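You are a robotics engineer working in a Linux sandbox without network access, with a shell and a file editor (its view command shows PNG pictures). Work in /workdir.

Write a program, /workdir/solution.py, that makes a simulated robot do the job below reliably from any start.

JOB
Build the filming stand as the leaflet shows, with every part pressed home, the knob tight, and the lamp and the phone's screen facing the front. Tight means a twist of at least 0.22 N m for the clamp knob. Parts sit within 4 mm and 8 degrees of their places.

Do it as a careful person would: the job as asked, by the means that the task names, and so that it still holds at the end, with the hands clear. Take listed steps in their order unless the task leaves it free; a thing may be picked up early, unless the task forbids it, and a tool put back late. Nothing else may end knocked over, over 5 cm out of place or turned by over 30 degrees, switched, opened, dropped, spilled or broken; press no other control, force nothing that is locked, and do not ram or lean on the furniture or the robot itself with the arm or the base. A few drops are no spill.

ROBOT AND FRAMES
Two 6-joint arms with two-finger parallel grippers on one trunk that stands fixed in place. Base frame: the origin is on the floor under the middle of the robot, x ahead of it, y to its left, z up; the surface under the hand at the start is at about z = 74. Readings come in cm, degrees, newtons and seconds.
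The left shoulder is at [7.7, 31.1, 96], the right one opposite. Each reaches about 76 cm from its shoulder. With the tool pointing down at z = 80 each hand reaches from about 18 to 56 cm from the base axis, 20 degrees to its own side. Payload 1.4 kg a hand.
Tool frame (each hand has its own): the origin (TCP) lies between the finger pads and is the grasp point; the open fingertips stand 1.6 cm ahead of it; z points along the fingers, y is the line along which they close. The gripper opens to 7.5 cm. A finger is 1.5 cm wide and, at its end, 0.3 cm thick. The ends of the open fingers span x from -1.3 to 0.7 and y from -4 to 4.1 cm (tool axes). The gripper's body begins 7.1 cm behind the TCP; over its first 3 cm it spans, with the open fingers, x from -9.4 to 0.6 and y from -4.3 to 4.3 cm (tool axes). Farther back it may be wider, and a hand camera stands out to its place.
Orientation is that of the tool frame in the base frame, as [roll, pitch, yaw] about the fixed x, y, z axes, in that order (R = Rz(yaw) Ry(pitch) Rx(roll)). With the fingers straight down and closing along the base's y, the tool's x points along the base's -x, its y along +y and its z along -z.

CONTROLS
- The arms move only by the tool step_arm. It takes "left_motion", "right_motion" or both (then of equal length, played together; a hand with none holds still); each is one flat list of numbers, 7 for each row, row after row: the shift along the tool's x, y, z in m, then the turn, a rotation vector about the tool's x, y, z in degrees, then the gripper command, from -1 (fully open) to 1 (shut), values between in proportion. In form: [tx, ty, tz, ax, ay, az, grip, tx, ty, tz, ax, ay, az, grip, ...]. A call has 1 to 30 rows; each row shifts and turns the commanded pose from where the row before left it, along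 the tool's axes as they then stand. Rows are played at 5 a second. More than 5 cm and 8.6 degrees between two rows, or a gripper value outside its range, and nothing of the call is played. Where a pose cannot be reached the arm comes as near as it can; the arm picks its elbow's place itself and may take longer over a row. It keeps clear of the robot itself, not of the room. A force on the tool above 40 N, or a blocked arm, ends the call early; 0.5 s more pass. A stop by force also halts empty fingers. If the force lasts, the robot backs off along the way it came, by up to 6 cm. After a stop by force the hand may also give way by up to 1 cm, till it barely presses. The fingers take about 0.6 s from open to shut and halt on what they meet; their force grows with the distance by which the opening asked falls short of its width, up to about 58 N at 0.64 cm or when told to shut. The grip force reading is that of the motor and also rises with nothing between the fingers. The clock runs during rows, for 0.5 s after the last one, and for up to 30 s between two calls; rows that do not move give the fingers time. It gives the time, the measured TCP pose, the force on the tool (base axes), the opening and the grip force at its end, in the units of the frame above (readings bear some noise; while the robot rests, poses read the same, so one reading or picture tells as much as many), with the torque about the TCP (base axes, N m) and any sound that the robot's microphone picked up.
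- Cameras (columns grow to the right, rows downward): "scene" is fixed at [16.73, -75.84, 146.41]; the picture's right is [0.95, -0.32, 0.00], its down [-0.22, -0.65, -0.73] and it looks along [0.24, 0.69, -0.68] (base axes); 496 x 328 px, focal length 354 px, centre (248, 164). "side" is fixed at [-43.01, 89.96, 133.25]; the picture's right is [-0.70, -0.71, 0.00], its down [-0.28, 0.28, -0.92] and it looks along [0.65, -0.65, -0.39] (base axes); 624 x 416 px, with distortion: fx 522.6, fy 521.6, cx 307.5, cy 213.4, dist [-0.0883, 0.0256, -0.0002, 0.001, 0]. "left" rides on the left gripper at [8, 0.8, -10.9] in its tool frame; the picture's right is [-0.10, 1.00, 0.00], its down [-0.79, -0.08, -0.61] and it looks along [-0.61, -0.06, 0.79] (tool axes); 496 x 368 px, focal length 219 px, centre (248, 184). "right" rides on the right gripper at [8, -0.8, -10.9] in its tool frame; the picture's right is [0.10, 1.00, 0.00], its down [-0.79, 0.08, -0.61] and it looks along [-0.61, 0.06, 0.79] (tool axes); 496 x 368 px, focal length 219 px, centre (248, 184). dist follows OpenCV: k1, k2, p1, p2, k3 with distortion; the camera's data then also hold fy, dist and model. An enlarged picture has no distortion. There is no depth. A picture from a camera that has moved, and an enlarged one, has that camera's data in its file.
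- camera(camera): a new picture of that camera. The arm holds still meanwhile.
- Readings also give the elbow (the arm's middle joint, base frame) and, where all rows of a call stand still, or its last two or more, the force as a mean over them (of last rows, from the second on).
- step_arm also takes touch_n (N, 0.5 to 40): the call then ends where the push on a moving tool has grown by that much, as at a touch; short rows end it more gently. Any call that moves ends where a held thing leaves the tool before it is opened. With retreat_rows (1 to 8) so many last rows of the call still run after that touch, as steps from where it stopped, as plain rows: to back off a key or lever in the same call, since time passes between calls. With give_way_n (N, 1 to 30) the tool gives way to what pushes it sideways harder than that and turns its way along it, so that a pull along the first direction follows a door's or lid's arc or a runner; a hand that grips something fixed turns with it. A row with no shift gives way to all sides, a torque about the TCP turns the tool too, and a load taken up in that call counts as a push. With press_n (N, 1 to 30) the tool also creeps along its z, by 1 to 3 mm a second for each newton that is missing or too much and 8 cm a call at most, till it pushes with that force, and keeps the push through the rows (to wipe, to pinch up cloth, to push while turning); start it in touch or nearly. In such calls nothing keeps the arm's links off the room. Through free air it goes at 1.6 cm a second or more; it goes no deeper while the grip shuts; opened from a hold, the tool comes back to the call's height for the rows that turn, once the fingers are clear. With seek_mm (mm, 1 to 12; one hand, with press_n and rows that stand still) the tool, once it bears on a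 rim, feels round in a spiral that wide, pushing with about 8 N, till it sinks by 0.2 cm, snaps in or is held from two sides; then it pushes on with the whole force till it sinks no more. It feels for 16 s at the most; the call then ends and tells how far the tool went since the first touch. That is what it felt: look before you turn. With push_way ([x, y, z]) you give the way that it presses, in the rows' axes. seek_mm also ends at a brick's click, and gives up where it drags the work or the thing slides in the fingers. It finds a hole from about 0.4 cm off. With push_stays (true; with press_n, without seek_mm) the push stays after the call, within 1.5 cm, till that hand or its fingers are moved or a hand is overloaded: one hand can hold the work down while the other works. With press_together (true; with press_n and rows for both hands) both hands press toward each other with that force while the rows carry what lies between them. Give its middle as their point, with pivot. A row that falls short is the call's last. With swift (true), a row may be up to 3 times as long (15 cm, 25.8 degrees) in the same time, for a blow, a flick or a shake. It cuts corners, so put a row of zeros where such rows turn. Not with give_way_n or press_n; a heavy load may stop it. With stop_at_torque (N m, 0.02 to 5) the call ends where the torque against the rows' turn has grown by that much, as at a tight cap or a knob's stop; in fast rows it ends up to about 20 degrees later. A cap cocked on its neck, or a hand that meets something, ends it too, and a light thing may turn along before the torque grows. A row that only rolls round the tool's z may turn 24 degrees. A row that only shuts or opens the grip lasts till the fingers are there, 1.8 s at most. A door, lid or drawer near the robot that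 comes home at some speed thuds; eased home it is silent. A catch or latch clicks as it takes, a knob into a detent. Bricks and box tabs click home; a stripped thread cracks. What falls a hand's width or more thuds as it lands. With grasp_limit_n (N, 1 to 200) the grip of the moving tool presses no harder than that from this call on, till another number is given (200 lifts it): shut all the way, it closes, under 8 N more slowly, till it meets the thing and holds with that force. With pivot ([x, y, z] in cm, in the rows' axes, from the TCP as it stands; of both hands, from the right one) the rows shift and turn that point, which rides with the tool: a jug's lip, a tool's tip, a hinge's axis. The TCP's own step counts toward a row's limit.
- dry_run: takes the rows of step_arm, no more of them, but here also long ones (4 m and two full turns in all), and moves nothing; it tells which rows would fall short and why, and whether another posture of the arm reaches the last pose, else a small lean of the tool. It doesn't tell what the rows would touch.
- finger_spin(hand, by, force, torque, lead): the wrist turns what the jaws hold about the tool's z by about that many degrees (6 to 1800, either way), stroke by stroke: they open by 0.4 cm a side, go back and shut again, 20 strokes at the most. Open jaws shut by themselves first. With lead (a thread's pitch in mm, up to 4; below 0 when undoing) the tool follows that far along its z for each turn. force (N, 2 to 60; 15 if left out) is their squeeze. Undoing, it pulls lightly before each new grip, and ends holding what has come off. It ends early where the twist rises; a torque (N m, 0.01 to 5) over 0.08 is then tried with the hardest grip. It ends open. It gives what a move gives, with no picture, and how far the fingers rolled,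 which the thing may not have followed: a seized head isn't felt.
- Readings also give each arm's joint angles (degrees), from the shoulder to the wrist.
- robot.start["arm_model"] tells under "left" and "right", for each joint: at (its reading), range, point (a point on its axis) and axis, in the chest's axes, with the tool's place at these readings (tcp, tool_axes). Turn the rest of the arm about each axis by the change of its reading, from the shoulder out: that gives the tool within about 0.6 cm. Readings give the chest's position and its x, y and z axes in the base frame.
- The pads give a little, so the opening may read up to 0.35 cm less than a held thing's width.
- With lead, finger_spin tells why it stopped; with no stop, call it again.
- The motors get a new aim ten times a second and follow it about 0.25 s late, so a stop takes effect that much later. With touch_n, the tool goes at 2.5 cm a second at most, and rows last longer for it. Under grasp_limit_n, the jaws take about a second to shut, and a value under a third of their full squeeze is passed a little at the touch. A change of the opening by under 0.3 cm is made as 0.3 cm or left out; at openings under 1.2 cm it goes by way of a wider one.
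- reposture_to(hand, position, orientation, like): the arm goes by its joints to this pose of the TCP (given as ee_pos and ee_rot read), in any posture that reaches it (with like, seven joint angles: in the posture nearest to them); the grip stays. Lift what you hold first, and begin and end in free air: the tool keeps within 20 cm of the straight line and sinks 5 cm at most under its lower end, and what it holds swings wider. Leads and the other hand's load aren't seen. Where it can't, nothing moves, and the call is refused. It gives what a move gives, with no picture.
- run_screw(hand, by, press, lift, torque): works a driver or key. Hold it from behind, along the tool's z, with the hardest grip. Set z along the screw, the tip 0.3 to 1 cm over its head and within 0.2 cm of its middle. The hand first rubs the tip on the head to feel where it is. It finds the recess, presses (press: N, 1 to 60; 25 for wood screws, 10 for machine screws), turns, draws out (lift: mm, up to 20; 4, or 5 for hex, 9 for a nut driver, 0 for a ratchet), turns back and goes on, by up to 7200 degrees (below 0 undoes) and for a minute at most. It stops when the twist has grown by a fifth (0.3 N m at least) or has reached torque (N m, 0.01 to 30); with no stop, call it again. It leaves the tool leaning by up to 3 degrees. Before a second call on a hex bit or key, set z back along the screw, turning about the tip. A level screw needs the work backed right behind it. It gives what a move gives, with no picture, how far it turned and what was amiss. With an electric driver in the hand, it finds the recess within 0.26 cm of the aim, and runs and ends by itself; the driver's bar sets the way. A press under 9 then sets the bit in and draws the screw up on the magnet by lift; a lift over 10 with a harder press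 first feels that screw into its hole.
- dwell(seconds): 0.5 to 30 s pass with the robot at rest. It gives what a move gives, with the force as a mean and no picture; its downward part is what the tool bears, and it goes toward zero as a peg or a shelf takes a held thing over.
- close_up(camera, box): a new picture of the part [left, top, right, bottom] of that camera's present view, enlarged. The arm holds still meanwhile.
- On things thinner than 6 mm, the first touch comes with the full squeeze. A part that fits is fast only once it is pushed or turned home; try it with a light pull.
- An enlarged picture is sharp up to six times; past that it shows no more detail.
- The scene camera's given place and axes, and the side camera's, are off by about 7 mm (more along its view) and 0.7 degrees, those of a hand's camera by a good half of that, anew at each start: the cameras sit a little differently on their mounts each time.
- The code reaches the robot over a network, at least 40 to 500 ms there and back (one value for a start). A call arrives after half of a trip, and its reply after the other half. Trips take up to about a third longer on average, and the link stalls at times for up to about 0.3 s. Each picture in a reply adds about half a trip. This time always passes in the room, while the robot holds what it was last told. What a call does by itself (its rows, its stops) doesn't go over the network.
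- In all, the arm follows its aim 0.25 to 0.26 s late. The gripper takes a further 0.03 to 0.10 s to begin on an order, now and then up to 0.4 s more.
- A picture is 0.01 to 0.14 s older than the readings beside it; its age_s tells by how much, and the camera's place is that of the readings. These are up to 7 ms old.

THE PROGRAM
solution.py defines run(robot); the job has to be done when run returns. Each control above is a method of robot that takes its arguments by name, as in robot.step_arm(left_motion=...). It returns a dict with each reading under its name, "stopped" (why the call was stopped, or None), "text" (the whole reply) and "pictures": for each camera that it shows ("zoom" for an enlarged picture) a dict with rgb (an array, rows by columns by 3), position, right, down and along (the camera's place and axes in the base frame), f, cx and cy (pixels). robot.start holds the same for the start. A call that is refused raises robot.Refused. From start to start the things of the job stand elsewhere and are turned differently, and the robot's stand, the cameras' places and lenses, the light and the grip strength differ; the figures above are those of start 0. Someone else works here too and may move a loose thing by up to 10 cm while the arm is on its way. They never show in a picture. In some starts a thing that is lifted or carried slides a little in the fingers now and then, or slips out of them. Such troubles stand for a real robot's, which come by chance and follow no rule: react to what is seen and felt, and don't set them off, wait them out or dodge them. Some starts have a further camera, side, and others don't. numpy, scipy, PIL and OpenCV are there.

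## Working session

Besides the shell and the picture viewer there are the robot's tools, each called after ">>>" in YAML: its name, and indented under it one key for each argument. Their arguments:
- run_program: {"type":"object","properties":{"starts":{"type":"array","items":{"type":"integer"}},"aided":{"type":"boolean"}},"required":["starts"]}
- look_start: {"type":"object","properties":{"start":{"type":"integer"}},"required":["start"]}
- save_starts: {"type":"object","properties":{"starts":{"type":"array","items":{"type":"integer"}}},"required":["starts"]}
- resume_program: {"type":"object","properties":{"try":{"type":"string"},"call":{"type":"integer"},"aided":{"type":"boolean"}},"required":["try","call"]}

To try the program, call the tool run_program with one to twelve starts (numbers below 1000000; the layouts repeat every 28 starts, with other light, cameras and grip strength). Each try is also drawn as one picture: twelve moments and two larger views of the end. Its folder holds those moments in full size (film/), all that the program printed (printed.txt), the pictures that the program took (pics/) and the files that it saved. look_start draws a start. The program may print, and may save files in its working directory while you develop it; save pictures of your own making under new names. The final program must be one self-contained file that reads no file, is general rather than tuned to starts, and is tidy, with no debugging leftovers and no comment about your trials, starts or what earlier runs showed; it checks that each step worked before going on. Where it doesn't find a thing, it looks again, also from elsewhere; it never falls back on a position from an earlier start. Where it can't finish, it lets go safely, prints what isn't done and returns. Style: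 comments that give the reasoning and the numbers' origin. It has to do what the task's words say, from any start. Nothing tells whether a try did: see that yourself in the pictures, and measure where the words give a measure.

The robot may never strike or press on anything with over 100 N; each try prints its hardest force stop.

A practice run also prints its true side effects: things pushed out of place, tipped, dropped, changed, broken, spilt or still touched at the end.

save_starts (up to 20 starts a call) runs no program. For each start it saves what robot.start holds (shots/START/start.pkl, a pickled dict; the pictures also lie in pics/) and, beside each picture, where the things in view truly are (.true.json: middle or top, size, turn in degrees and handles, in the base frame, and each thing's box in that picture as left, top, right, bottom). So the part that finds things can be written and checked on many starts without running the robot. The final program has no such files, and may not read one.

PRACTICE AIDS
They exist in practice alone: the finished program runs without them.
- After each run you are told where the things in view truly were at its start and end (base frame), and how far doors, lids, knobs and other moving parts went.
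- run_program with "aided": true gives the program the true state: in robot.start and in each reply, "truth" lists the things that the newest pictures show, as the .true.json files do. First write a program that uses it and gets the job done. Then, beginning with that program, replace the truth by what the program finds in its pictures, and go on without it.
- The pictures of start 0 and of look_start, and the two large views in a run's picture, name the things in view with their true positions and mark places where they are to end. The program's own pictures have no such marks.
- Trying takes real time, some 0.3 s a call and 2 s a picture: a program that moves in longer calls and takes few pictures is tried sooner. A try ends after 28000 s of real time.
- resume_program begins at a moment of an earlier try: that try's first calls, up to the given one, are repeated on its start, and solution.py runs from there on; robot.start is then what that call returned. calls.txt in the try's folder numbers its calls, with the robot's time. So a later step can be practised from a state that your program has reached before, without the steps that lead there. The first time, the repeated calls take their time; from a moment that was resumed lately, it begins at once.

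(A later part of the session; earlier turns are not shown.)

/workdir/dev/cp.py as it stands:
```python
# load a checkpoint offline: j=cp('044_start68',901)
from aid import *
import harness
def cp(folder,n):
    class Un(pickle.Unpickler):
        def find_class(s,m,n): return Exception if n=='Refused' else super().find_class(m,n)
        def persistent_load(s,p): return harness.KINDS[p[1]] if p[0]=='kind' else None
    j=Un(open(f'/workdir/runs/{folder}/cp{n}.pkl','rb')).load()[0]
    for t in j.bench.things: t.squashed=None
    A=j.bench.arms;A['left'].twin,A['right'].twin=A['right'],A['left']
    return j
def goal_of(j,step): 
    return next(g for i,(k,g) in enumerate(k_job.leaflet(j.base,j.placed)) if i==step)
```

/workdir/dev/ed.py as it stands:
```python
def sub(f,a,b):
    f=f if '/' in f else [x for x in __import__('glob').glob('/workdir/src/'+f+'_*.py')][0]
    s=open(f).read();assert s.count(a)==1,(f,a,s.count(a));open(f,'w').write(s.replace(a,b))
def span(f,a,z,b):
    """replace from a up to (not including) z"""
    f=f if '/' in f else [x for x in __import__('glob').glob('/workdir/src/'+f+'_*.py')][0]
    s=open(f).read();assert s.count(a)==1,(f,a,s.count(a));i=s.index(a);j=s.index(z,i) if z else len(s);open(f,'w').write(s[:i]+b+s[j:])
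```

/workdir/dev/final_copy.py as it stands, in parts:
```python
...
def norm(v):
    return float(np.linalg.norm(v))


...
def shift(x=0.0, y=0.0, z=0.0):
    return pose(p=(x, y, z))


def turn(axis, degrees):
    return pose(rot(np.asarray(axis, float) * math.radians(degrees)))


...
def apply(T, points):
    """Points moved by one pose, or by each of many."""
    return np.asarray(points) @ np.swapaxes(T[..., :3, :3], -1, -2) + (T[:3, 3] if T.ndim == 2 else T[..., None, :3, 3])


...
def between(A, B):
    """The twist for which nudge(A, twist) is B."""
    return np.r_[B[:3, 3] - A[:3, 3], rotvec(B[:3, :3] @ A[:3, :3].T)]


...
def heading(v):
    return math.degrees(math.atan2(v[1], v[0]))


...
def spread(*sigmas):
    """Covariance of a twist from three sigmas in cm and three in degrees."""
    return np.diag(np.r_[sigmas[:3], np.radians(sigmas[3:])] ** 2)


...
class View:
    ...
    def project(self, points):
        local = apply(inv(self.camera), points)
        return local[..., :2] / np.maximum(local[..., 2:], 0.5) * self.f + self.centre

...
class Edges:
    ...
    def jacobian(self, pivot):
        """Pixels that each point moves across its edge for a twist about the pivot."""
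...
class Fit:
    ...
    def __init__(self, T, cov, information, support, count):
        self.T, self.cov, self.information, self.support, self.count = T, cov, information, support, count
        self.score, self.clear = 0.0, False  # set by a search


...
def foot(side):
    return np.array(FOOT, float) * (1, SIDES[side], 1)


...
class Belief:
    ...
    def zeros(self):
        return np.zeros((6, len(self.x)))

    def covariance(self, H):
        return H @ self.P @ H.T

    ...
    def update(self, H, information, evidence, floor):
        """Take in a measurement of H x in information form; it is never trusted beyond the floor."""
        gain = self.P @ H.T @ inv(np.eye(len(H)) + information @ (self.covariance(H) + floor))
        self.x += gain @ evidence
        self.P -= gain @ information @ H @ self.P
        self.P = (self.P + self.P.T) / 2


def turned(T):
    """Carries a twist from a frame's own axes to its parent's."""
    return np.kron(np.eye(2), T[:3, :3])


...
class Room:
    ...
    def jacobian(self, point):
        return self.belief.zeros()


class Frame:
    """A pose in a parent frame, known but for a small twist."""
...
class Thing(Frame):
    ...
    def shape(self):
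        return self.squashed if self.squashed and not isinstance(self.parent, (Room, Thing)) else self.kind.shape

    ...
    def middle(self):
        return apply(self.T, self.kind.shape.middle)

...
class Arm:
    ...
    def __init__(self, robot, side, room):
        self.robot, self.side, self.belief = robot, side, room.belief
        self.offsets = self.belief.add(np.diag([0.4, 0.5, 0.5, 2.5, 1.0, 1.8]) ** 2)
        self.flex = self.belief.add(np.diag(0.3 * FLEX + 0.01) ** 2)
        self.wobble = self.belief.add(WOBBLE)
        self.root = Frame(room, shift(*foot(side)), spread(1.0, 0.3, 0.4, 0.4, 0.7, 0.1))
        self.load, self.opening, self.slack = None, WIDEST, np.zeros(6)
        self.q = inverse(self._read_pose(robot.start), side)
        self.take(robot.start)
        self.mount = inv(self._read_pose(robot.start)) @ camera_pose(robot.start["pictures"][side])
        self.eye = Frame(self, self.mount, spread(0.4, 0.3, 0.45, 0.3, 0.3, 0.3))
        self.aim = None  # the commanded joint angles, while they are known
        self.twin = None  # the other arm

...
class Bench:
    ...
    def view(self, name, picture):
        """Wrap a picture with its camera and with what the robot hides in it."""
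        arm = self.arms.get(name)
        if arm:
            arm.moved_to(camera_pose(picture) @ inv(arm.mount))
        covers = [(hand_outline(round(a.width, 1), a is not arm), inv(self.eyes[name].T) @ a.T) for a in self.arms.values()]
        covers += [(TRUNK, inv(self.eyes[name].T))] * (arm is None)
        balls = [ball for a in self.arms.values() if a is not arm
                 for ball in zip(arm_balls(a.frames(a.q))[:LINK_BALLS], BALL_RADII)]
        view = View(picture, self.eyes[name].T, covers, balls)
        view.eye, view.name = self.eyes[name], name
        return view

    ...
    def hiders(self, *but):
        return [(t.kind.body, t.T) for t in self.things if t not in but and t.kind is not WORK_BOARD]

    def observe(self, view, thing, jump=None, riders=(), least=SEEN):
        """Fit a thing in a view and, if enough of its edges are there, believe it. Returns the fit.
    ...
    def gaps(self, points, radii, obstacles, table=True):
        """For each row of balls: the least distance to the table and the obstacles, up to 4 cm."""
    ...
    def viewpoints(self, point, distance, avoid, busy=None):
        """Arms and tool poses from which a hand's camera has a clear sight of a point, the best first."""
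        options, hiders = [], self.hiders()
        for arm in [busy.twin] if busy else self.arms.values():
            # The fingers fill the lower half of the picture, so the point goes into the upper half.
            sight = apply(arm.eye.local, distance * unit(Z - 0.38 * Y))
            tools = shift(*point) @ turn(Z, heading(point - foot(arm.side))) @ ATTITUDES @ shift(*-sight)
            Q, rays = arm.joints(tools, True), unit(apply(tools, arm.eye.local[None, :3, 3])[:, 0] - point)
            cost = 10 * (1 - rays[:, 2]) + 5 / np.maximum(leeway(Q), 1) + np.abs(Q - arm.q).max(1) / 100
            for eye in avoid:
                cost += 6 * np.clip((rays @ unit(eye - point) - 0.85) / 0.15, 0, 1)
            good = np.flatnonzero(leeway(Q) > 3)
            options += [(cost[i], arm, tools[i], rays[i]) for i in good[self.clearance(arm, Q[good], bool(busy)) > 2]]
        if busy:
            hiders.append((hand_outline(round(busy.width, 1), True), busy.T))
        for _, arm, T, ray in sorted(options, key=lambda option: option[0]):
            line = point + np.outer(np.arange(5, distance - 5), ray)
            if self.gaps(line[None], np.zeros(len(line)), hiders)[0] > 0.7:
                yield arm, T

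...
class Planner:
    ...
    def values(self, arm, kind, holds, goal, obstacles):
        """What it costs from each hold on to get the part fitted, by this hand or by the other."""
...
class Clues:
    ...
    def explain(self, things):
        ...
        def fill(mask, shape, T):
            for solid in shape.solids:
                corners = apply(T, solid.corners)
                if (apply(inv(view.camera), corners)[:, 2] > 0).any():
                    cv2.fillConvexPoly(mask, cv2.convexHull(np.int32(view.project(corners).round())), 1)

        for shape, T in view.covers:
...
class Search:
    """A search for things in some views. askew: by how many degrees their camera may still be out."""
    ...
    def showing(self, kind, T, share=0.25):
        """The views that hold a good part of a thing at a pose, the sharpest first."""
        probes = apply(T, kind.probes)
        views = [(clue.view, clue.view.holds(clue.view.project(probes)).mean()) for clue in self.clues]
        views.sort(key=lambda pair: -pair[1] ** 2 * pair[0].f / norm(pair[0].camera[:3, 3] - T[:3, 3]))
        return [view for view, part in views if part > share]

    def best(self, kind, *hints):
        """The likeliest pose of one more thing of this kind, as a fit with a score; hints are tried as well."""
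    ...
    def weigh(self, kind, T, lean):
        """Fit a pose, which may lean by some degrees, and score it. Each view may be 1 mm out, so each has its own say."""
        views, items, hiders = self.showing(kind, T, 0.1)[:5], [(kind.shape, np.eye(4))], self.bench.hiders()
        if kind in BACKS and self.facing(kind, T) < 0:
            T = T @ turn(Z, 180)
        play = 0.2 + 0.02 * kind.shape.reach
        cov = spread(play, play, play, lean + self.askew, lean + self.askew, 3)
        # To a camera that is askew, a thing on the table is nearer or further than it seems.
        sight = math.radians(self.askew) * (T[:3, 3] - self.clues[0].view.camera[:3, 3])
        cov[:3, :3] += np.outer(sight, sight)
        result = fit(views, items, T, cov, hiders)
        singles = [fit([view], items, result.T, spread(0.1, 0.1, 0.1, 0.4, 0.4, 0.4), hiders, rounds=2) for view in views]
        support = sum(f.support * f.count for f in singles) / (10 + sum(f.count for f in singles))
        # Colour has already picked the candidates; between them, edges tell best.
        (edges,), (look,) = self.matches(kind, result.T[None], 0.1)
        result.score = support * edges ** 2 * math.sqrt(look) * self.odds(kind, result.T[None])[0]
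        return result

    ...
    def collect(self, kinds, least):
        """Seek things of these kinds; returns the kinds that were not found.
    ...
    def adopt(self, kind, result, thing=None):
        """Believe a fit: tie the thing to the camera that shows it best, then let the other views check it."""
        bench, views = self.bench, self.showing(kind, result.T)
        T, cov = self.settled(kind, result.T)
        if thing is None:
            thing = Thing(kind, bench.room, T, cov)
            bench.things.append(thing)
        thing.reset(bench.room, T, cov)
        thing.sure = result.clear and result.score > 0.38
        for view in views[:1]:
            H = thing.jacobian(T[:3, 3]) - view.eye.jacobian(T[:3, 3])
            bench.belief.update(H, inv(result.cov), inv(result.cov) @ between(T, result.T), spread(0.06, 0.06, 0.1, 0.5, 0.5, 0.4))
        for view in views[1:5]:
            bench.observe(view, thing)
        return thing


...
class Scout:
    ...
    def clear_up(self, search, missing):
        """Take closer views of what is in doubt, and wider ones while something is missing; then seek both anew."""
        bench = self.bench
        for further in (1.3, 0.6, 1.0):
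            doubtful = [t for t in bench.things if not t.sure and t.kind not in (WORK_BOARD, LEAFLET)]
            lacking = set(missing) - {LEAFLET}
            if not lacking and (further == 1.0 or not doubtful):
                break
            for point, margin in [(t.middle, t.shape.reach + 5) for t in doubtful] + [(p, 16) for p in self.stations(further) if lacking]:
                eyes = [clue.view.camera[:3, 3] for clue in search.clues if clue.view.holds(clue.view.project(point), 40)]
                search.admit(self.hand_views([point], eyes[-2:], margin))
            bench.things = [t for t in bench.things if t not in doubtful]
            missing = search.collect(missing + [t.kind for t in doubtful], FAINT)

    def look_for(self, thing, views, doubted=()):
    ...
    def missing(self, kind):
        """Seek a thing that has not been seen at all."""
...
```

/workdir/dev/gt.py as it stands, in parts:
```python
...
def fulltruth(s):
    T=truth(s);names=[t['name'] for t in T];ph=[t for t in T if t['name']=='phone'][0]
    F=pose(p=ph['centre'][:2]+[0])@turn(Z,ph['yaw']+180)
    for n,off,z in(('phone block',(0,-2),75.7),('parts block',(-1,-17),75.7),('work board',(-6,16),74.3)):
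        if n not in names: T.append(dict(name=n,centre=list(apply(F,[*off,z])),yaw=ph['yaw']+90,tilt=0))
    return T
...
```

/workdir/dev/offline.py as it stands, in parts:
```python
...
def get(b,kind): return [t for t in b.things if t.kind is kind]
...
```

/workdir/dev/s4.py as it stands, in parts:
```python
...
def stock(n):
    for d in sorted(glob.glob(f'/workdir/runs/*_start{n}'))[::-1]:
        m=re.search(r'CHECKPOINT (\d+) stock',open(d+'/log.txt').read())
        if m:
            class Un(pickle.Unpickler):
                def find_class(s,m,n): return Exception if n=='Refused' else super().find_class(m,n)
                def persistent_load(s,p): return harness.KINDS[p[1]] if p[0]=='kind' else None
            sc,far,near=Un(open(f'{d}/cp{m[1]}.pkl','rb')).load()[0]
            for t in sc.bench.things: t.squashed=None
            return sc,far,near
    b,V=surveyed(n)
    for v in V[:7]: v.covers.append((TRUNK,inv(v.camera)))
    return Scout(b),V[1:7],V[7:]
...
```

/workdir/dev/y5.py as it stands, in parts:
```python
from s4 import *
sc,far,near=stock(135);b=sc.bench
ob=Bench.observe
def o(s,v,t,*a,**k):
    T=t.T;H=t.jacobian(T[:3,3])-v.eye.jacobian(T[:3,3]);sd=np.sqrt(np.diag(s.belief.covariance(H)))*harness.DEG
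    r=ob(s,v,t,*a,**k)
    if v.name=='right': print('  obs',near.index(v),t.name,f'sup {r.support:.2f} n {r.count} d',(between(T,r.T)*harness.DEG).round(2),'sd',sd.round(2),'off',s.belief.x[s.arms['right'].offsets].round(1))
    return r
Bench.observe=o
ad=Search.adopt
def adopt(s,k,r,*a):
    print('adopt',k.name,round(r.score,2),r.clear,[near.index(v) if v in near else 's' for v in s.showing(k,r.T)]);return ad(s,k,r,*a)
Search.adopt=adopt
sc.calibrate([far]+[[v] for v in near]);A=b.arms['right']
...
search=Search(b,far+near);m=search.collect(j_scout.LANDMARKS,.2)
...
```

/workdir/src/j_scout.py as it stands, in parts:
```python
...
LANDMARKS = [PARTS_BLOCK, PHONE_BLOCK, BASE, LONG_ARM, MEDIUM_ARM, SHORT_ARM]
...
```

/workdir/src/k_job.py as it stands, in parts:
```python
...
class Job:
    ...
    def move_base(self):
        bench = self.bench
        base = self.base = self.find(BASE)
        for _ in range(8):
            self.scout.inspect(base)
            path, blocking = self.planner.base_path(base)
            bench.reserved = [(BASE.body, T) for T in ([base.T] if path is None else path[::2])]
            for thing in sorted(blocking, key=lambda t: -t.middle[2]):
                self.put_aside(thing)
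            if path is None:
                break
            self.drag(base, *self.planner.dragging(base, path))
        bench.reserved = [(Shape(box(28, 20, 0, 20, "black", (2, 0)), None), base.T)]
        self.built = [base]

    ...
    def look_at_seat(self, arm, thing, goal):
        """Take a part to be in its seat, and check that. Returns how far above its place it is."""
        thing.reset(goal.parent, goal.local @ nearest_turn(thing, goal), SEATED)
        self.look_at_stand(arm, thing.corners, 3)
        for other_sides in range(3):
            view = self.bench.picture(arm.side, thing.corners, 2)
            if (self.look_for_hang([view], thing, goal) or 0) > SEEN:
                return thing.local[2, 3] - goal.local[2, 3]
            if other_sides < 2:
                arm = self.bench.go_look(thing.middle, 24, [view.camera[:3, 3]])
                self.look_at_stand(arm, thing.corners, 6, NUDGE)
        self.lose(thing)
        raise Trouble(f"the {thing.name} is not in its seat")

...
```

```bash
cd /workdir && cat > dev/y6.py <<'E'
from cp import *
import glob,re,os
for d in sorted(glob.glob('/workdir/runs/055*')+glob.glob('/workdir/runs/047*')):
    ns=sorted(int(re.findall(r'cp(\d+)',f)[0]) for f in glob.glob(d+'/cp*.pkl'))
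    j=cp(os.path.basename(d),ns[-1]);b=j.bench
    print(d[-8:],*[f"{s[0]} {b.belief.x[a.offsets].round(1)} root {(b.belief.x[a.root.slot]*harness.DEG).round(1)}" for s,a in b.arms.items()])
E
./py dev/y6.py | sed 's/  */ /g; s/\[ /[/g'
```

```text
_start84 l [-0.3 -0.1 0.1 -0.6 -1.7 0. ] root [-0.6 -0.1 0.1 0.2 -0.5 -0. ] r [0.8 -0.1 -0.2 2.5 2. -0.2] root [0.7 0.2 -0.1 0.1 -0. 0. ]
_start87 l [0.1 -0.2 -0. -1.5 -0.4 0. ] root [-0.2 -0.3 0.1 -0.1 -0.3 0. ] r [-0.3 0.2 0.5 2. -1.1 -5.3] root [1.6 0.2 -0.2 -0.3 -0.8 -0. ]
_start89 l [0.4 0.4 0.3 -2.7 2.2 0.8] root [-0.6 0. 0.3 0.1 -0.7 0. ] r [0.1 0.5 0. -0.7 1.3 -0.9] root [0. -0.1 -0. -0.3 -1.1 0. ]
_start90 l [-0.6 -0.2 0.4 -2.7 -2.3 -3.6] root [-0.5 0.1 0.3 -0.1 -0.4 -0. ] r [0.1 0.3 -0.5 1.4 0.9 2.6] root [0.7 0. -0.4 0.1 -0.8 0. ]
_start91 l [0.3 -0.2 -0.2 2. 2. 0.5] root [0.6 0.3 -0.1 0.3 -0.7 0. ] r [0.2 0.2 0.4 0.5 0.6 2.1] root [0.1 -0.2 0. 0.1 -0.9 0. ]
_start92 l [0.7 0.1 0.4 0.1 2.1 -0.8] root [-0. 0.4 0. 0.2 -1. 0.1] r [-0.2 0.2 0.1 2.5 -1.9 2.8] root [1.1 -0.6 0. -0.1 -0.4 -0. ]
start116 l [0.1 0.6 -0.1 0.2 0.1 0.5] root [-0.1 0.2 0. 0. -0.9 0. ] r [-0.1 0.2 -0.2 -1.8 -0.6 3.3] root [-0.8 -0.1 -0.3 0.1 -1.2 -0. ]
start121 l [0.1 -0.3 -0.4 -2.8 1. 0.8] root [-0.8 0.3 -0. 0.3 -0. 0. ] r [-0. 0.7 -0.3 -1.9 -0.4 3.8] root [-0.2 -0.3 0.1 -0.1 -0.9 -0. ]
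start122 l [-0. 0.9 0.1 0.3 0.1 1.5] root [-0. -0.1 0.1 0. -1. -0. ] r [0.1 0.5 0.2 0.9 0.7 -2.6] root [0.3 0. -0.2 0.2 -1.2 0. ]
start123 l [-0.2 -0.4 0.4 -0.3 0.2 3.5] root [-0.4 0. 0.1 0.3 -0.5 -0. ] r [0.3 0.4 -0.1 1.6 0.8 2.9] root [0.1 -0.1 -0.4 -0.1 -1.3 0. ]
start129 l [0. -0.2 0.1 2.7 -2. 0.4] root [1. -0.2 -0.1 0.2 -0.4 0. ] r [-0.4 -0.3 0.5 -2.7 -2. -2.5] root [-0.9 0.3 0.2 -0.1 -0.7 -0. ]
start134 l [1.1 -0. 0.5 2.7 2.9 0. ] root [1. -0.1 -0.1 0.2 -1. 0.1] r [0.4 0.3 -0.6 0.6 2.1 -1.9] root [-0.4 0. -0.2 0.4 -0.7 0. ]
start135 l [-0.5 0.5 0.2 -3.2 -2. 0.1] root [-0.8 -0.1 0.3 -0. -0.9 -0. ] r [1. 2.4 -1.6 3.8 4.2 -1.7] root [1.2 0.4 -0.5 0.5 -1.6 0.1]
start139 l [0.1 0.3 -0.1 0.1 1.8 0.2] root [0.5 0.2 0.3 0. -0.3 0. ] r [0.1 -0. 0.2 3.4 1.1 0.2] root [1.3 0.1 -0.4 -0.1 -0.8 -0. ]
```

```bash
cd /workdir && sed -n '1,/^class Fit/p' src/b_vision.py; sed -n '/^class Shape/,/^def /p' src/a_geom.py; cat dev/ed.py
```

```text
from a_geom import *

# --------------------------------------------------------------------------------------
# Pictures, and fitting a shape's edges to them.
# --------------------------------------------------------------------------------------
class View:
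    """A picture with its pinhole data and the camera's pose."""

    def __init__(self, picture, camera, covers=(), balls=()):
        self.rgb = picture["rgb"]
        self.f, self.centre = picture["f"], np.array([picture["cx"], picture["cy"]]) - 0.5
        self.size = np.array(self.rgb.shape[1::-1])
        self.camera = camera
        self.covers = list(covers)  # (shape, pose in the camera's frame) of the hand and its load
        self.balls = balls          # (centre, radius) of the arms' links

    def project(self, points):
        local = apply(inv(self.camera), points)
        return local[..., :2] / np.maximum(local[..., 2:], 0.5) * self.f + self.centre

    def ground(self, pixels, height):
        """Where the pixels' rays meet level planes."""
        rays = np.concatenate([(pixels - self.centre) / self.f, np.ones(pixels.shape[:-1] + (1,))], -1) @ self.camera[:3, :3].T
        return self.camera[:3, 3] + rays * ((height - self.camera[2, 3]) / np.minimum(rays[..., 2], -0.02))[..., None]

    def holds(self, pixels, margin=3):
        return ((pixels > margin) & (pixels < self.size - 1 - margin)).all(-1)

    @functools.lru_cache(8)
    def smooth(self, sigma):
        return cv2.GaussianBlur(self.rgb.astype(np.float32), (0, 0), sigma)

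    def sample(self, pixels, sigma):
        grid = np.asarray(pixels, np.float32)
        return cv2.remap(self.smooth(sigma), grid[..., 0], grid[..., 1], cv2.INTER_LINEAR,
                         borderMode=cv2.BORDER_REPLICATE)

    def unhidden(self, points, others):
        """Which points lie in the picture and behind neither the hand nor the other things."""
        eye = self.camera[:3, 3]
        seen = self.holds(self.project(points)) & ((points - eye) @ self.camera[:3, 2] > 2)
        for centre, radius in self.balls:
            seen &= ((np.linalg.norm(cross(unit(points - eye), centre - eye), axis=1) > radius)
                     | ((points - eye) @ (centre - eye) < (centre - eye) @ (centre - eye)))
        for shape, T in [(s, self.camera @ T) for s, T in self.covers] + list(others):
            rays = points[seen] - eye
            middle = apply(T, shape.middle) - eye
            near = np.flatnonzero(seen)[np.linalg.norm(cross(unit(rays), middle), axis=1) < shape.reach]
            if len(near):
                back = inv(T)
                seen[near] = ~shape.hides(apply(back, points[near]), apply(back, eye), 0.1)
        return seen


class Edges:
    """For the edge points of posed shapes in one view: the picture's edges that lie across them."""

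    PEAKS = 5

    def __init__(self, view, items, others, search, gap):
        """search: how far to look to either side (pixels); gap: spacing of the points (pixels)."""
        self.view = view
        eye = view.camera[:3, 3]
        parts = []
        for k, (shape, T) in enumerate(items):
            scale = view.f / max(norm(apply(T, shape.middle) - eye), 5)
            points, along, out, index = shape.outline(apply(inv(T), eye), max(1, round(gap / scale / shape.step)))
            points = apply(T, points)
            seen = view.unhidden(points, list(others) + items[:k] + items[k + 1:])
            dark = np.isin(shape.colour[index], ("black", "dark"))
            parts.append(np.c_[points, along @ T[:3, :3].T, out @ T[:3, :3].T, dark, np.full(len(index), k), index][seen])
        rows = np.vstack(parts)
        pixels = view.project(rows[:, :3])
        tangent = view.project(rows[:, :3] + 0.01 * rows[:, 3:6]) - pixels
        # Edges that run almost along the line of sight are too short to measure.
        keep = np.linalg.norm(tangent, axis=1) * np.linalg.norm(rows[:, :3] - eye, axis=1) > 0.003 * view.f
        rows, self.pixels, tangent = rows[keep], pixels[keep], unit(tangent[keep])
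        self.points, self.item, self.index = rows[:, :3], rows[:, 10].astype(int), rows[:, 11].astype(int)
        self.normal = tangent[:, ::-1] * (1, -1)
        self.count = len(rows)
        if self.count:
            outward = ((view.project(self.points + 0.01 * rows[:, 6:9]) - self.pixels) * self.normal).sum(1)
            self.rim = np.abs(rows[:, 6:9]).sum(1) > 0
            self._find(tangent, np.sign(outward) * rows[:, 9], search, gap)

    def _find(self, tangent, brighter, search, gap):
        pitch = 1 if search <= 30 else 2
        steps = np.arange(-int(search / pitch) - 2, int(search / pitch) + 3) * pitch
        line = self.pixels[:, None] + steps[:, None] * self.normal[:, None]
        sigma = 0.8 * pitch
        # Three parallel lines average the grain away along the edge.
        colours = sum(self.view.sample(line + k * min(gap / 3, 2.5) * tangent[:, None], sigma) for k in (-1, 0, 1)) / 3
        slope = colours[:, 2:] - colours[:, :-2]
        size = np.sqrt((slope ** 2).mean(2))
        left, mid, right = size[:, :-2], size[:, 1:-1], size[:, 2:]
        # An edge counts in full when it stands well above the grain and above 6 % of the brightness.
        floor = 2.5 * np.percentile(size, 35) + 0.06 * colours[:, 2:-2].mean(2)
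        strength = mid ** 2 / (mid ** 2 + floor ** 2) * ((mid > left) & (mid >= right))
        # Sharpening puts a faint fringe beside every strong edge.
        strength *= np.minimum(1, (mid / (0.5 * cv2.dilate(size, np.ones((1, 7), np.uint8))[:, 1:-1] + 1e-6)) ** 2)
        strength *= self.view.holds(line[:, 2:-2], 1)
        # A black part's silhouette is seldom brighter than what lies behind it.
        strength *= np.where(slope[:, 1:-1].sum(2) * brighter[:, None] < 0, 0.4, 1)
        place = steps[2:-2] + pitch * 0.5 * (left - right) / np.minimum(left - 2 * mid + right, -1e-6)
        best = np.argsort(-strength, axis=1)[:, :max(self.PEAKS, int(search / 4))]
        self.strength = np.take_along_axis(strength, best, 1)
        self.offset = np.where(self.strength > 0, np.take_along_axis(place, best, 1), 1e3)

    def jacobian(self, pivot):
        """Pixels that each point moves across its edge for a twist about the pivot."""
        view = self.view
        local = apply(inv(view.camera), self.points)
        across = np.c_[self.normal, -(self.normal * local[:, :2]).sum(1) / local[:, 2]] * (view.f / local[:, 2:])
        across = across @ view.camera[:3, :3].T
        return np.c_[across, cross(self.points - pivot, across)]


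def match(offset, strength, moved, sigma):
    """Weight and residual of the picture edge that best explains each point."""
    residual = offset - moved[:, None]
    weight = strength * np.exp(-0.5 * (residual / sigma[:, None]) ** 2)
    best = weight.argmax(1)[:, None]
    return np.take_along_axis(weight, best, 1)[:, 0], np.take_along_axis(residual, best, 1)[:, 0]


class Fit:
class Shape:
    def __init__(self, solids, step=0.12):
        """step: the spacing of the edge points, or None for a shape that only hides or blocks."""
        self.solids, self.step = solids, step
        self.planes = np.vstack([s.planes for s in solids])
        self.first = np.cumsum([0] + [len(s.planes) for s in solids[:-1]])
        self.corners = np.vstack([s.corners for s in solids])
        self.low, self.high = self.corners.min(0), self.corners.max(0)
        self.middle = (self.low + self.high) / 2
        self.reach = float(np.linalg.norm(self.corners - self.middle, axis=1).max())
        if step:
            self._sample_edges()

    def depths(self, points):
        """Signed distance (a lower bound outside) of each point to each solid."""
        return np.maximum.reduceat(points @ self.planes[:, :3].T + self.planes[:, 3], self.first, axis=-1)

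    def distance(self, points):
        return self.depths(points).min(-1)

    def _sample_edges(self):
        rows = []
        for index, solid in enumerate(self.solids):
            for a, b, n1, n2 in solid.edges:
                length = norm(b - a)
                margin = min(solid.radius + 0.3 * self.step, length / 2)
                count = max(1, round((length - 2 * margin) / self.step))
                for t in margin + (np.arange(count) + 0.5) / count * (length - 2 * margin):
                    rows.append(np.r_[a + (b - a) * t / length, (b - a) / length, n1, n2, solid.radius, index])
        rows = np.array(rows)
        # An edge of one solid is an edge of the whole only where the material round it
        # is neither all solid nor a flat face of one colour.
        point, along, n1 = rows[:, :3], rows[:, 3:6], rows[:, 6:9]
        angles = (np.arange(16) + 0.37) * math.pi / 8
        ring = point[:, None] + 0.012 * (np.cos(angles)[:, None] * n1[:, None]
                                         + np.sin(angles)[:, None] * cross(along, n1)[:, None])
        inside = self.depths(ring) < 0
        filled = inside.any(2).sum(1)
        own = inside[np.arange(len(rows)), :, rows[:, 13].astype(int)].sum(1)
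        colours = np.array([s.colour for s in self.solids])
        mixed = (inside.any(1) & (colours[None] != colours[rows[:, 13].astype(int), None])).any(1)
        rows = rows[(filled < 16) & ((filled != 8) | (own == filled) | mixed)]
        joined = (self.depths(rows[:, :3]) < 0.005).sum(1) > 1
        # Where solids meet, the edge is sharp and its own two faces say nothing of what is seen.
        rows[joined, 12] = 0
        self.point, self.along, self.n1, self.n2 = rows[:, :3], rows[:, 3:6], rows[:, 6:9], rows[:, 9:12]
        self.radius, self.joined = rows[:, 12], joined
        self.colour = colours[rows[:, 13].astype(int)]
        self.crease = (self.n1 * self.n2).sum(1) < 0.87

    def hides(self, points, eye, slack=0.03):
        """Which points have this shape between them and the eye (all in the shape's frame)."""
        ray = eye - points
        length = np.linalg.norm(ray, axis=1, keepdims=True)
        height = points @ self.planes[:, :3].T + self.planes[:, 3]
        slope = (ray / length) @ self.planes[:, :3].T
        slope[np.abs(slope) < 1e-9] = 1e-9
        t = -height / slope
        enter = np.maximum.reduceat(np.where(slope < 0, t, -1e9), self.first, axis=1)
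        leave = np.minimum.reduceat(np.where(slope > 0, t, 1e9), self.first, axis=1)
        return (np.minimum(leave, length) - np.maximum(enter, 0) > slack).any(1)

    def outline(self, eye, stride=1):
        """Edge points seen from the eye: places, directions, outward normals of the silhouette, indices."""
        i = np.arange(0, len(self.point), stride)
        sight = eye - self.point[i]
        front1, front2 = (sight * self.n1[i]).sum(1) > 0, (sight * self.n2[i]).sum(1) > 0
        rim = front1 != front2
        keep = rim | (front1 & self.crease[i] & (self.radius[i] < 0.15))
        i, sight, rim = i[keep], sight[keep], rim[keep]
        keep = ~self.hides(self.point[i], eye)
        i, sight, rim = i[keep], sight[keep], rim[keep]
        mean = self.n1[i] + self.n2[i]
        out = unit(cross(self.along[i], sight))
        out *= np.where((out * mean).sum(1) < 0, -1, 1)[:, None]
        # A rounded edge shows as the silhouette of a cylinder that lies inside the sharp corner.
        points = self.point[i] + self.radius[i, None] * (np.where(rim[:, None], out, unit(mean)) - mean)
        return points, self.along[i], out * (rim & ~self.joined[i])[:, None], i
def sub(f,a,b):
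    f=f if '/' in f else [x for x in __import__('glob').glob('/workdir/src/'+f+'_*.py')][0]
    s=open(f).read();assert s.count(a)==1,(f,a,s.count(a));open(f,'w').write(s.replace(a,b))
def span(f,a,z,b):
    """replace from a up to (not including) z"""
    f=f if '/' in f else [x for x in __import__('glob').glob('/workdir/src/'+f+'_*.py')][0]
    s=open(f).read();assert s.count(a)==1,(f,a,s.count(a));i=s.index(a);j=s.index(z,i) if z else len(s);open(f,'w').write(s[:i]+b+s[j:])
```

```bash
cd /workdir && cp -r src /tmp/src_bak3 && cat > /tmp/e1.py <<'E'
from ed import *
# --- trunk hides things from every camera
sub('g',"covers += [(TRUNK, inv(self.eyes[name].T))] * (arm is None)","covers.append((TRUNK, inv(self.eyes[name].T)))")
sub('g',"options, hiders = [], self.hiders()","options, hiders = [], self.hiders() + [(TRUNK, np.eye(4))]")
sub('i',"""                corners = apply(T, solid.corners)
                if (apply(inv(view.camera), corners)[:, 2] > 0).any():
                    cv2.fillConvexPoly(mask, cv2.convexHull(np.int32(view.project(corners).round())), 1)
""","""                points = apply(T, solid.corners)
                if apply(inv(view.camera), points)[:, 2].min() < 1:
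                    points = np.linspace(points[:, None], points, 12).reshape(-1, 3)
                    points = points[apply(inv(view.camera), points)[:, 2] > 0.5]
                if len(points):
                    cv2.fillConvexPoly(mask, cv2.convexHull(np.int32(view.project(points).round())), 1)
""")
# --- priors of the arms
sub('f',"np.diag([0.4, 0.5, 0.5, 2.5, 1.0, 1.8])","np.diag([0.45, 0.5, 0.45, 2.3, 1.9, 2.5])")
sub('f',"Frame(room, shift(*foot(side)), spread(1.0, 0.3, 0.4, 0.4, 0.7, 0.1))","Frame(room, shift(*foot(side)) @ turn(Y, -0.7), spread(1.0, 0.3, 0.4, 0.4, 0.6, 0.1))")
# --- tie a thing to a view that agrees with the fit
sub('b',"self.score, self.clear = 0.0, False  # set by a search","self.score, self.clear, self.witness = 0.0, False, None  # set by a search")
sub('i',"""        # Colour has already picked""","""        result.witness = max(zip(views, singles), key=lambda pair: pair[1].support * min(pair[1].count, 120), default=[None])[0]
        # Colour has already picked""")
span('i',"        for view in views[:1]:\n            H = thing","        return thing","""        if result.witness:
            H = thing.jacobian(T[:3, 3]) - result.witness.eye.jacobian(T[:3, 3])
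            bench.belief.update(H, inv(result.cov), inv(result.cov) @ between(T, result.T), spread(0.06, 0.06, 0.1, 0.5, 0.5, 0.4))
        for view in views[:5]:
            if view is not result.witness:
                bench.observe(view, thing)
""")
sub('i','"""Believe a fit: tie the thing to the camera that shows it best, then let the other views check it."""','"""Believe a fit: tie the thing to the camera that bears it out best, then let the other views check it."""')
sub('i',"thing.sure = result.clear and result.score > 0.38","thing.sure = result.clear and result.score > (0.28 if kind in SUPPORTS else 0.38)")
# --- never lose an earlier fit for nothing
sub('j',"""        bench = self.bench
        for further in (1.3, 0.6, 1.0):""","""        bench, dropped = self.bench, []
        for further in (1.3, 0.6, 1.0):""")
sub('j',"""            missing = search.collect(missing + [t.kind for t in doubtful], FAINT)
""","""            missing, dropped = search.collect(missing + [t.kind for t in doubtful], FAINT), dropped + doubtful
        # An earlier doubtful fit is better than none, if its place is still free.
        for thing in dropped:
            others = [(shape, T) for shape, T in bench.hiders() if all(shape is not kind.body for kind in SUPPORTS)]
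            if thing.kind in missing and bench.gaps(thing.middle[None, None], np.zeros(1), others, False)[0] > 0.5:
                missing.remove(thing.kind)
                bench.things.append(thing)
""")
E
./py /tmp/e1.py && ./py dev/y5.py && cat s4 && time ./s4 135 134 139 129 123 122 121 116 2>&1 | cut -c1-300
```

```text
[ 0.2  0.2  0.2  1.8  0.8 -2.4] [0.4 0.5 0.5 1.1 0.7 0.9]
adopt phone block 0.51 True ['s', 4, 5, 's', 's', 's']
adopt base 0.46 True [3, 's', 's', 's', 2, 4]
adopt parts block 0.33 True [7, 's', 's', 6, 's']
  obs 7 parts block sup 0.42 n 247 d [-0.05  0.34  0.24  0.55  0.23  0.31] sd [0.17 0.35 0.25 0.5  0.5  0.46] off [ 0.2  0.3  0.2  2.4  1.  -3.3]
adopt long arm 0.37 True [0, 's', 's', 's']
adopt short arm 0.3 True [2, 's', 's', 's']
adopt medium arm 0.24 True [1, 's', 's', 2, 's', 's']
  obs 6 work board sup 0.26 n 92 d [-0.22 -0.05  0.2   0.22 -0.07 -0.52] sd [0.16 0.12 0.23 0.39 0.32 0.47] off [-0.   0.4  0.2  2.5  0.9 -2.9]
  obs 6 parts block sup 0.58 n 140 d [ 0.02  0.26  0.41  0.76  0.17 -0.72] sd [0.05 0.05 0.08 0.37 0.29 0.2 ] off [ 0.4  0.2  0.3  2.1  1.6 -2.3]
  obs 7 work board sup 0.27 n 88 d [-0.01 -0.13  0.07 -0.06  0.    0.24] sd [0.14 0.11 0.22 0.36 0.33 0.45] off [ 0.4  0.2  0.3  2.1  1.6 -2.3]
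  obs 7 parts block sup 0.43 n 247 d [ 0.    0.01 -0.01  0.13 -0.01  0.26] sd [0.03 0.03 0.11 0.34 0.3  0.14] off [ 0.4  0.2  0.3  2.1  1.6 -2.3]
late [ 1.   2.4 -1.5  3.8  4.  -1.7] [0.2 0.2 0.2 0.2 0.1 0.2]
#!/bin/bash
cd /workdir; a=(${@:-41 42 43 45 47 49 50 52 54 56 59 62 68 100 101 102 103 104}); h=$(( (${#a[@]}+1)/2 ))
./py dev/s4.py ${a[@]:0:$h} > /tmp/o1 2>&1 & ./py dev/s4.py ${a[@]:$h} > /tmp/o2 2>&1; wait; cat /tmp/o1 /tmp/o2 | sed "s, 0\.\([0-9][0-9]\), \1,g; s, ;,;,g"
135 33s off [0.6 0.2] [13/13 d0.5] sleeve 34c 0.3cm tilt 13/0 BAD; NO leaflet NO windscreen doubt 12
134 32s off [-0.4 -0.4] [19/19 d0.3] doubt 10
139 35s off [ 0.3 -0.1] [11/14 d0.6] base 35c 1.8cm tilt 2/0 BAD; phone b 24c 1.9cm tilt 1/0 BAD; sleeve 47c 1.5cm tilt 2/0 BAD; cradle 34 1.4cm tilt 1/0 BAD; sleeve 24c 1.9cm tilt 9/10 BAD; medium  19c 1.6cm tilt 1/0 BAD; short a 19c 1.7cm tilt 1/0 BAD; sleeve 17c 23.7cm tilt 30/0 BAD; microph 13c 
129 31s off [-0.2  0.5] [16/14 d0.3] cradle 29c 23.9cm tilt 119/0 BAD; NO leaflet doubt 11
123 34s off [-0.4  0.1] [17/19 d0.3] shutter 32c 25.9cm tilt 64/0 BAD; cradle 20c 1.9cm tilt 72/72 BAD; doubt 10
122 30s off [-0.3  0.1] [16/16 d0.5] sleeve 32c 0.2cm tilt 15/0 BAD; sleeve 25c 0.3cm tilt 7/0 BAD; doubt 9
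121 31s off [0.6 0.2] [14/13 d0.3] cradle 51c 0.0cm tilt 96/103 BAD; shutter 31c 0.2cm tilt 8/0 BAD; NO leaflet doubt 12
116 30s off [-0.   0.3] [18/18 d0.3] shutter 30c 0.3cm tilt 8/0 BAD; doubt 9
real	2m11.724s
user	4m16.060s
sys	0m0.240s
```

```bash
cd /workdir && cat > /tmp/e2.py <<'E'
from ed import *
sub('dev/s4.py',"""            return sc,far,near
""","""            if int(d.split('/')[-1][:3])<=55 and not os.environ.get('OLD'):
                P=sc.bench.belief.P
                for a in sc.bench.arms.values():
                    for k,new in ((4,1.9),(5,2.5)):
                        k+=a.offsets.start;P+=(new**2-P[k,k])/P[k,k]**2*np.outer(P[k],P[k])
            return sc,far,near
""")
E
./py /tmp/e2.py; cat py; (TRACE=1 ALL=1 ./py dev/s4.py 135 139 > /tmp/o1 2>&1 &  OLD=1 TRACE=1 ALL=1 PYTHONPATH=/tmp/src_bak3:/workdir/dev python3 dev/s4.py 139 123 > /tmp/o2 2>&1; wait); cat /tmp/o1 /tmp/o2; head -5 dev/dbg.py dev/load.py
```

```text
#!/bin/bash
cd /workdir; OMP_NUM_THREADS=1 OPENBLAS_NUM_THREADS=1 PYTHONPATH=$PYTHONPATH:/workdir/dev:/workdir/src:/workdir exec python3 "$@"
spar49 spho42 sbas43 slon35 ssho26 llon24 lmed24 lbas23 lsho26 lbas31 lpho35 lpho29 rpar21
135 33s off [0.5 0.2] [13/13 d0.5] base 0.45c ; phone b 0.44c ; parts b 0.34c ; long ar 0.37c ; short a 0.29c ; medium  0.23c ; clamp k 0.54c ; sleeve 0.37c ; sleeve 0.36c ; column 0.35c ; phone 0.33c ; sleeve 0.31c ; shutter 0.24c ; cradle 0.23c ; microph 0.23c ; windscr 0.18 ; lamp 0.15 ; NO leaflet doubt 13
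spar57 spho37 sbas43 slon39 smed27 ssho38 llon24 lmed26 lbas35 lbas27 rpho21 rpho23 rpar29 rpar28
139 32s off [0.2 0. ] [13/14 d0.4] base 0.38c ; parts b 0.31c ; phone b 0.28c ; long ar 0.34c 2.1cm tilt 1/0 BAD; medium  0.23c 1.8cm tilt 2/0 BAD; leaflet 0.38c ; sleeve 0.48c 1.5cm tilt 2/0 BAD; lamp 0.42c ; cradle 0.40 ; phone 0.30c ; shutter 0.24c ; sleeve 0.23c 1.8cm tilt 8/10 BAD; sleeve 0.26c 2.2cm tilt 1/0 BAD; short a 0.23c 1.7cm tilt 1/0 BAD; clamp k 0.21c ; column 0.15c ; microph 0.13c ; NO windscreen doubt 12
Traceback (most recent call last):
  File "/workdir/dev/s4.py", line 2, in <module>
    from load import *
  File "/workdir/dev/load.py", line 1, in <module>
    from offline import *
  File "/workdir/dev/offline.py", line 1, in <module>
    from dbg import *
  File "/workdir/dev/dbg.py", line 2, in <module>
    from b_vision import *
  File "/workdir/src/b_vision.py", line 1, in <module>
    from a_geom import *
  File "/workdir/src/a_geom.py", line 5, in <module>
    import cv2
ModuleNotFoundError: No module named 'cv2'
==> dev/dbg.py <==
import sys; sys.path[:0]=['/workdir/src','/workdir/dev']
from b_vision import *
from mont import mont
import pickle,time
np.set_printoptions(precision=2,suppress=True,linewidth=200)

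==> dev/load.py <==
from offline import *
import d_parts,glob
KINDS={k.name:k for k in vars(d_parts).values() if isinstance(k,Kind)}
class Dummy:
    class Refused(Exception): pass
```

```bash
cd /workdir && cat > dev/y7.py <<'E'
from s4 import *
from j_scout import *
n=int(sys.argv[1]);sc,far,near=stock(n);bench=sc.bench;groups=[far]+[[v] for v in near]
sightings,marks=[],[]
for views in groups:
    search = Search(bench, views, askew=2.5 * (views[0].name in SIDES))
    for kind in LANDMARKS:
        result = search.best(PHONE_IN_BLOCK if kind is PHONE_BLOCK else kind)
        for view in search.showing(kind, result.T)[:1] if result.score > 0.19 else ():
            sightings.append((result, kind, view, inv(view.camera) @ result.T))
for result, kind, view, seen in sorted(sightings, key=lambda sighting: -sighting[0].score):
    T = view.eye.T @ seen
    floor, sight = spread(0.08, 0.08, 0.08, 1.5, 1.5, 0.6), T[:3, 3] - view.eye.T[:3, 3]
    floor[:3, :3] += (0.015 * norm(sight) / min(norm(sight), 110)) ** 2 * np.outer(sight, sight)
    flat = shift(*T[:2, 3], BOARD) @ turn(Z, heading(T[:, 0]))
    marks.append(Thing(kind, bench.room, flat, spread(5, 5, 0.05, 0.2, 0.2, 10)))
    tr=min((u['centre'] for u in fulltruth(n%28) if NAMES[u['name']] is kind),key=lambda c:norm(c-T[:3,3]))
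    print(view.name,near.index(view) if view in near else '',kind.name,round(result.score,2),result.clear,'err',(apply(T,kind.shape.middle)-tr).round(1),end=' ')
    for mark in marks:
        H, off = mark.jacobian(T[:3, 3]) - view.eye.jacobian(T[:3, 3]), between(mark.T, T)
        chi=off @ inv(bench.belief.covariance(H) + result.cov + floor) @ off
        if mark.kind is kind: print('chi %.0f'%chi,(off*harness.DEG).round(1),end=' ')
        if mark.kind is kind and chi < 22:
            bench.belief.update(H, inv(result.cov), inv(result.cov) @ off, floor)
            break
    print()
for s,a in bench.arms.items(): print(s,bench.belief.x[a.offsets].round(1),(bench.belief.x[a.root.slot]*harness.DEG).round(1))
print((bench.belief.x[bench.eyes['scene'].slot]*harness.DEG).round(1),bench.eyes['scene'].T[:3,3])
for m in marks: print(m.name,(m.middle-min((u['centre'] for u in fulltruth(n%28) if NAMES[u['name']] is m.kind),key=lambda c:norm(c-m.middle))).round(1),end='; ')
E
./py dev/y7.py 139 | sed 's/  */ /g; s/\[ /[/g'
```

```text
scene parts block 0.57 True err [1.4 0.9 -2.1] chi 4 [0. 0. -2.1 -0.6 -1.2 0. ] 
scene base 0.43 True err [2.1 -0.4 -1.6] chi 3 [0. 0. -1.6 -0.9 -1.5 -0. ] 
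scene long arm 0.39 True err [2.1 -1.9 -0.9] chi 1 [0. 0. -0.7 -1.7 0.1 -0. ] 
scene short arm 0.38 True err [1.8 -0.8 -0.6] chi 2 [0. 0. -1.1 -1.8 0.1 -0. ] 
scene phone block 0.37 True err [1.9 0.5 -1.4] chi 2 [0. 0. -1.4 -1.1 0.4 -0. ] 
left 2 base 0.35 True err [-0.2 0.5 -0.8] chi 4 [-3. 2.1 -0.8 1.9 0.2 -0.1] 
right 6 parts block 0.29 True err [0.3 -1.9 0.9] chi 6 [-1.3 -2.5 0.9 -1.7 -2.1 -0.1] 
right 7 parts block 0.28 True err [0.6 0.5 -0.1] chi 2 [-0.4 0.3 -0.1 0.8 -0.6 0.7] 
scene medium arm 0.27 True err [0.9 -2.1 -0.4] chi 2 [0. 0. -0.5 -1.9 -0.7 0. ] 
left 3 base 0.27 True err [0.9 -1.4 -0. ] chi 0 [-0. 0.1 -0. -0.9 -0.4 -0.1] 
left 1 medium arm 0.25 True err [1.4 -0.6 -0.5] chi 57 [0.7 2. -0.7 -4.8 -10.5 -1.8] chi 45 [0. 0. -0.7 -5. -10.4 0.3] 
left 0 long arm 0.24 True err [1.3 -1. -0.2] chi 16 [1.1 1. -0.2 -0.5 -1.1 -0.6] 
right 5 phone block 0.22 False err [0.6 1. -2.5] chi 23 [-0.2 0.7 -2.5 1.4 1.2 -0.9] chi 13 [0. 0. -2.5 1.4 1.2 0. ] 
right 4 phone block 0.22 True err [0. 0.8 -2. ] chi 20 [-0.9 0.7 -2. -0.9 0.5 -0.4] 
left [0. -0. 0.2 -0.1 1.1 -0.1] [0.7 -0.5 0. -0.3 -0.4 0. ]
right [0.3 -0.2 -0. 3.2 1.8 -0.4] [1.9 0.4 0.2 0.6 -1.1 0. ]
[-1.6 -0. -0.8 0.7 -0.7 0.5] [84.4 -82.84 145.32]
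parts block [0.6 0.4 0. ]; base [0.6 -0.7 -0. ]; long arm [0.1 -1. -0. ]; short arm [0.1 -0.9 0.6]; phone block [0.6 0.1 -0. ]; base [-0.2 0.5 0. ]; parts block [0.3 -2. 0. ]; parts block [0.6 0.5 0. ]; medium arm [0.8 -1.6 0. ]; base [0.9 -1.5 0. ]; medium arm [1.6 -0.7 0. ]; long arm [1.3 -1. 0. ]; phone block [0.8 0.3 -0. ]; phone block [-0. 0.8 0. ]; 
```

```bash
cd /workdir && cat > dev/y6.py <<'E'
from cp import *
import glob,re,os
for d in sorted(glob.glob('/workdir/runs/055*')+glob.glob('/workdir/runs/047*')+glob.glob('/workdir/runs/044*')):
    ns=sorted(int(re.findall(r'cp(\d+)',f)[0]) for f in glob.glob(d+'/cp*.pkl'))
    try: j=cp(os.path.basename(d),ns[-1]);b=j.bench
    except Exception as e: continue
    print(d[-8:],*[f"{s} {(turned(e.T).T@b.belief.x[e.slot]*harness.DEG).round(1)} r{norm(e.T[:3,3]-(45,0,75)):.0f}" for s,e in b.eyes.items() if s not in SIDES],*[(turned(e.local).T@b.belief.x[e.slot]*harness.DEG).round(1) for s,e in b.eyes.items() if s in SIDES])
E
./py dev/y6.py | sed 's/  */ /g; s/\[ /[/g; s/\([[ -]\)0\./\1./g'
```

```text
_start68 scene [-.2 .1 -. .4 .6 .4] r186 side [-.5 -.4 -.2 -.1 .3 .2] r101 [-. .1 -.3 .1 .1 -.2] [-.2 -.1 . .4 .2 -. ]
_start75 scene [.3 -.4 .6 -.5 -.1 .2] r100 side [.6 .2 -.1 .5 .2 -.4] r117 [-.1 .2 .1 -.1 .1 .1] [-. . -.4 . .1 . ]
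_start76 scene [.1 -.3 .4 .3 .4 .6] r120 side [-.2 -.3 -.4 -.4 -.7 .6] r92 [.1 .2 .2 .5 .3 -.1] [-.1 -. -.2 .5 .1 -. ]
_start77 scene [.2 -.4 .1 -.1 -.2 .2] r109 side [-.4 -.2 -.6 .1 .1 -.2] r103 [.1 -.6 .1 .1 .1 -.6] [.2 -.1 .2 .4 .5 .5]
_start84 scene [.3 .1 -1. -.4 .1 .2] r144 side [-.2 .1 -.6 .2 -.1 .4] r104 [.1 -.1 -.2 .3 -.2 1. ] [-.4 -.1 -.1 .2 .1 .2]
_start87 scene [.1 .5 .8 .8 1.1 . ] r106 side [-.7 -.3 .2 -.6 .5 .3] r99 [-.4 .1 -.2 -.4 -.2 .1] [-.2 .3 -.3 .1 .1 -.2]
_start89 scene [-.5 .2 -.5 .1 .6 .2] r108 side [-.9 .2 -.3 -.3 .2 .1] r129 [-.4 -. .6 -. .7 -.3] [.3 -.1 . .6 -.1 -.2]
_start90 scene [.1 -.1 -.3 -. . -.1] r110 side [.5 .3 -.5 . .2 .2] r103 [. . . .1 .3 -. ] [-.1 .1 .1 .2 -.4 . ]
_start91 scene [-. -. -.3 -.2 .5 .8] r103 side [-.6 .5 -.9 .3 .4 -.3] r112 [-.1 .1 -.8 -.3 .1 -.2] [-.1 .1 .6 .1 -.4 -. ]
_start92 scene [-.5 -.3 .6 -.7 .4 .2] r109 side [-.3 -.3 .2 -.4 .6 .2] r100 [.4 -.4 .4 -.1 -.1 .2] [. .1 .1 -.1 -.7 .2]
start116 scene [.3 -.5 -. .6 -. .3] r111 side [.1 -.7 -.1 -.2 -.1 .2] r104 [.5 .4 .3 .2 .5 -. ] [.2 .1 .1 .1 -.1 .4]
start121 scene [-.6 .1 -.1 -.5 .4 -.3] r109 side [.5 -.4 .5 -.3 .4 .1] r102 [-.1 .3 .5 .2 -.4 . ] [-.2 -. 1.1 -.2 -. -.3]
start122 scene [.4 -.1 -.3 -.1 -.1 .7] r106 side [.1 -.4 -.6 . .6 .3] r138 [. .1 .1 -. .2 -.2] [-.2 -.1 -.1 -.2 .1 .3]
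start123 scene [-.2 .3 -.2 -.1 .1 -.2] r95 side [. . . . . .] r117 [-.7 .4 .1 -.1 .1 .1] [.1 .2 -.2 . . .2]
start129 scene [-.1 .3 .3 -.3 -. .2] r114 side [1. .3 -1.2 -.1 -.6 -.1] r141 [.3 .3 .3 . .1 -.4] [-.3 .4 -.2 .4 -.3 .1]
start134 scene [-.8 -. .3 -.2 .4 -.3] r114 side [.3 .3 -.7 .4 -.3 . ] r118 [.3 -. -1.2 -.1 -.5 -. ] [-.2 -.6 .3 . .2 .2]
start135 scene [-.1 .4 .8 -. . -.3] r104 side [.2 .7 .3 .1 .5 .4] r98 [-.4 -.3 -.6 -.1 -. -.4] [-.1 .2 -.1 .1 -. .2]
start139 scene [-1.2 .3 -1.4 .8 -.1 .1] r118 side [-. -.6 -.6 -.1 -.3 .2] r121 [-.5 .3 -.5 -. -.4 .3] [-. .2 .1 -.2 -.3 -.3]
```

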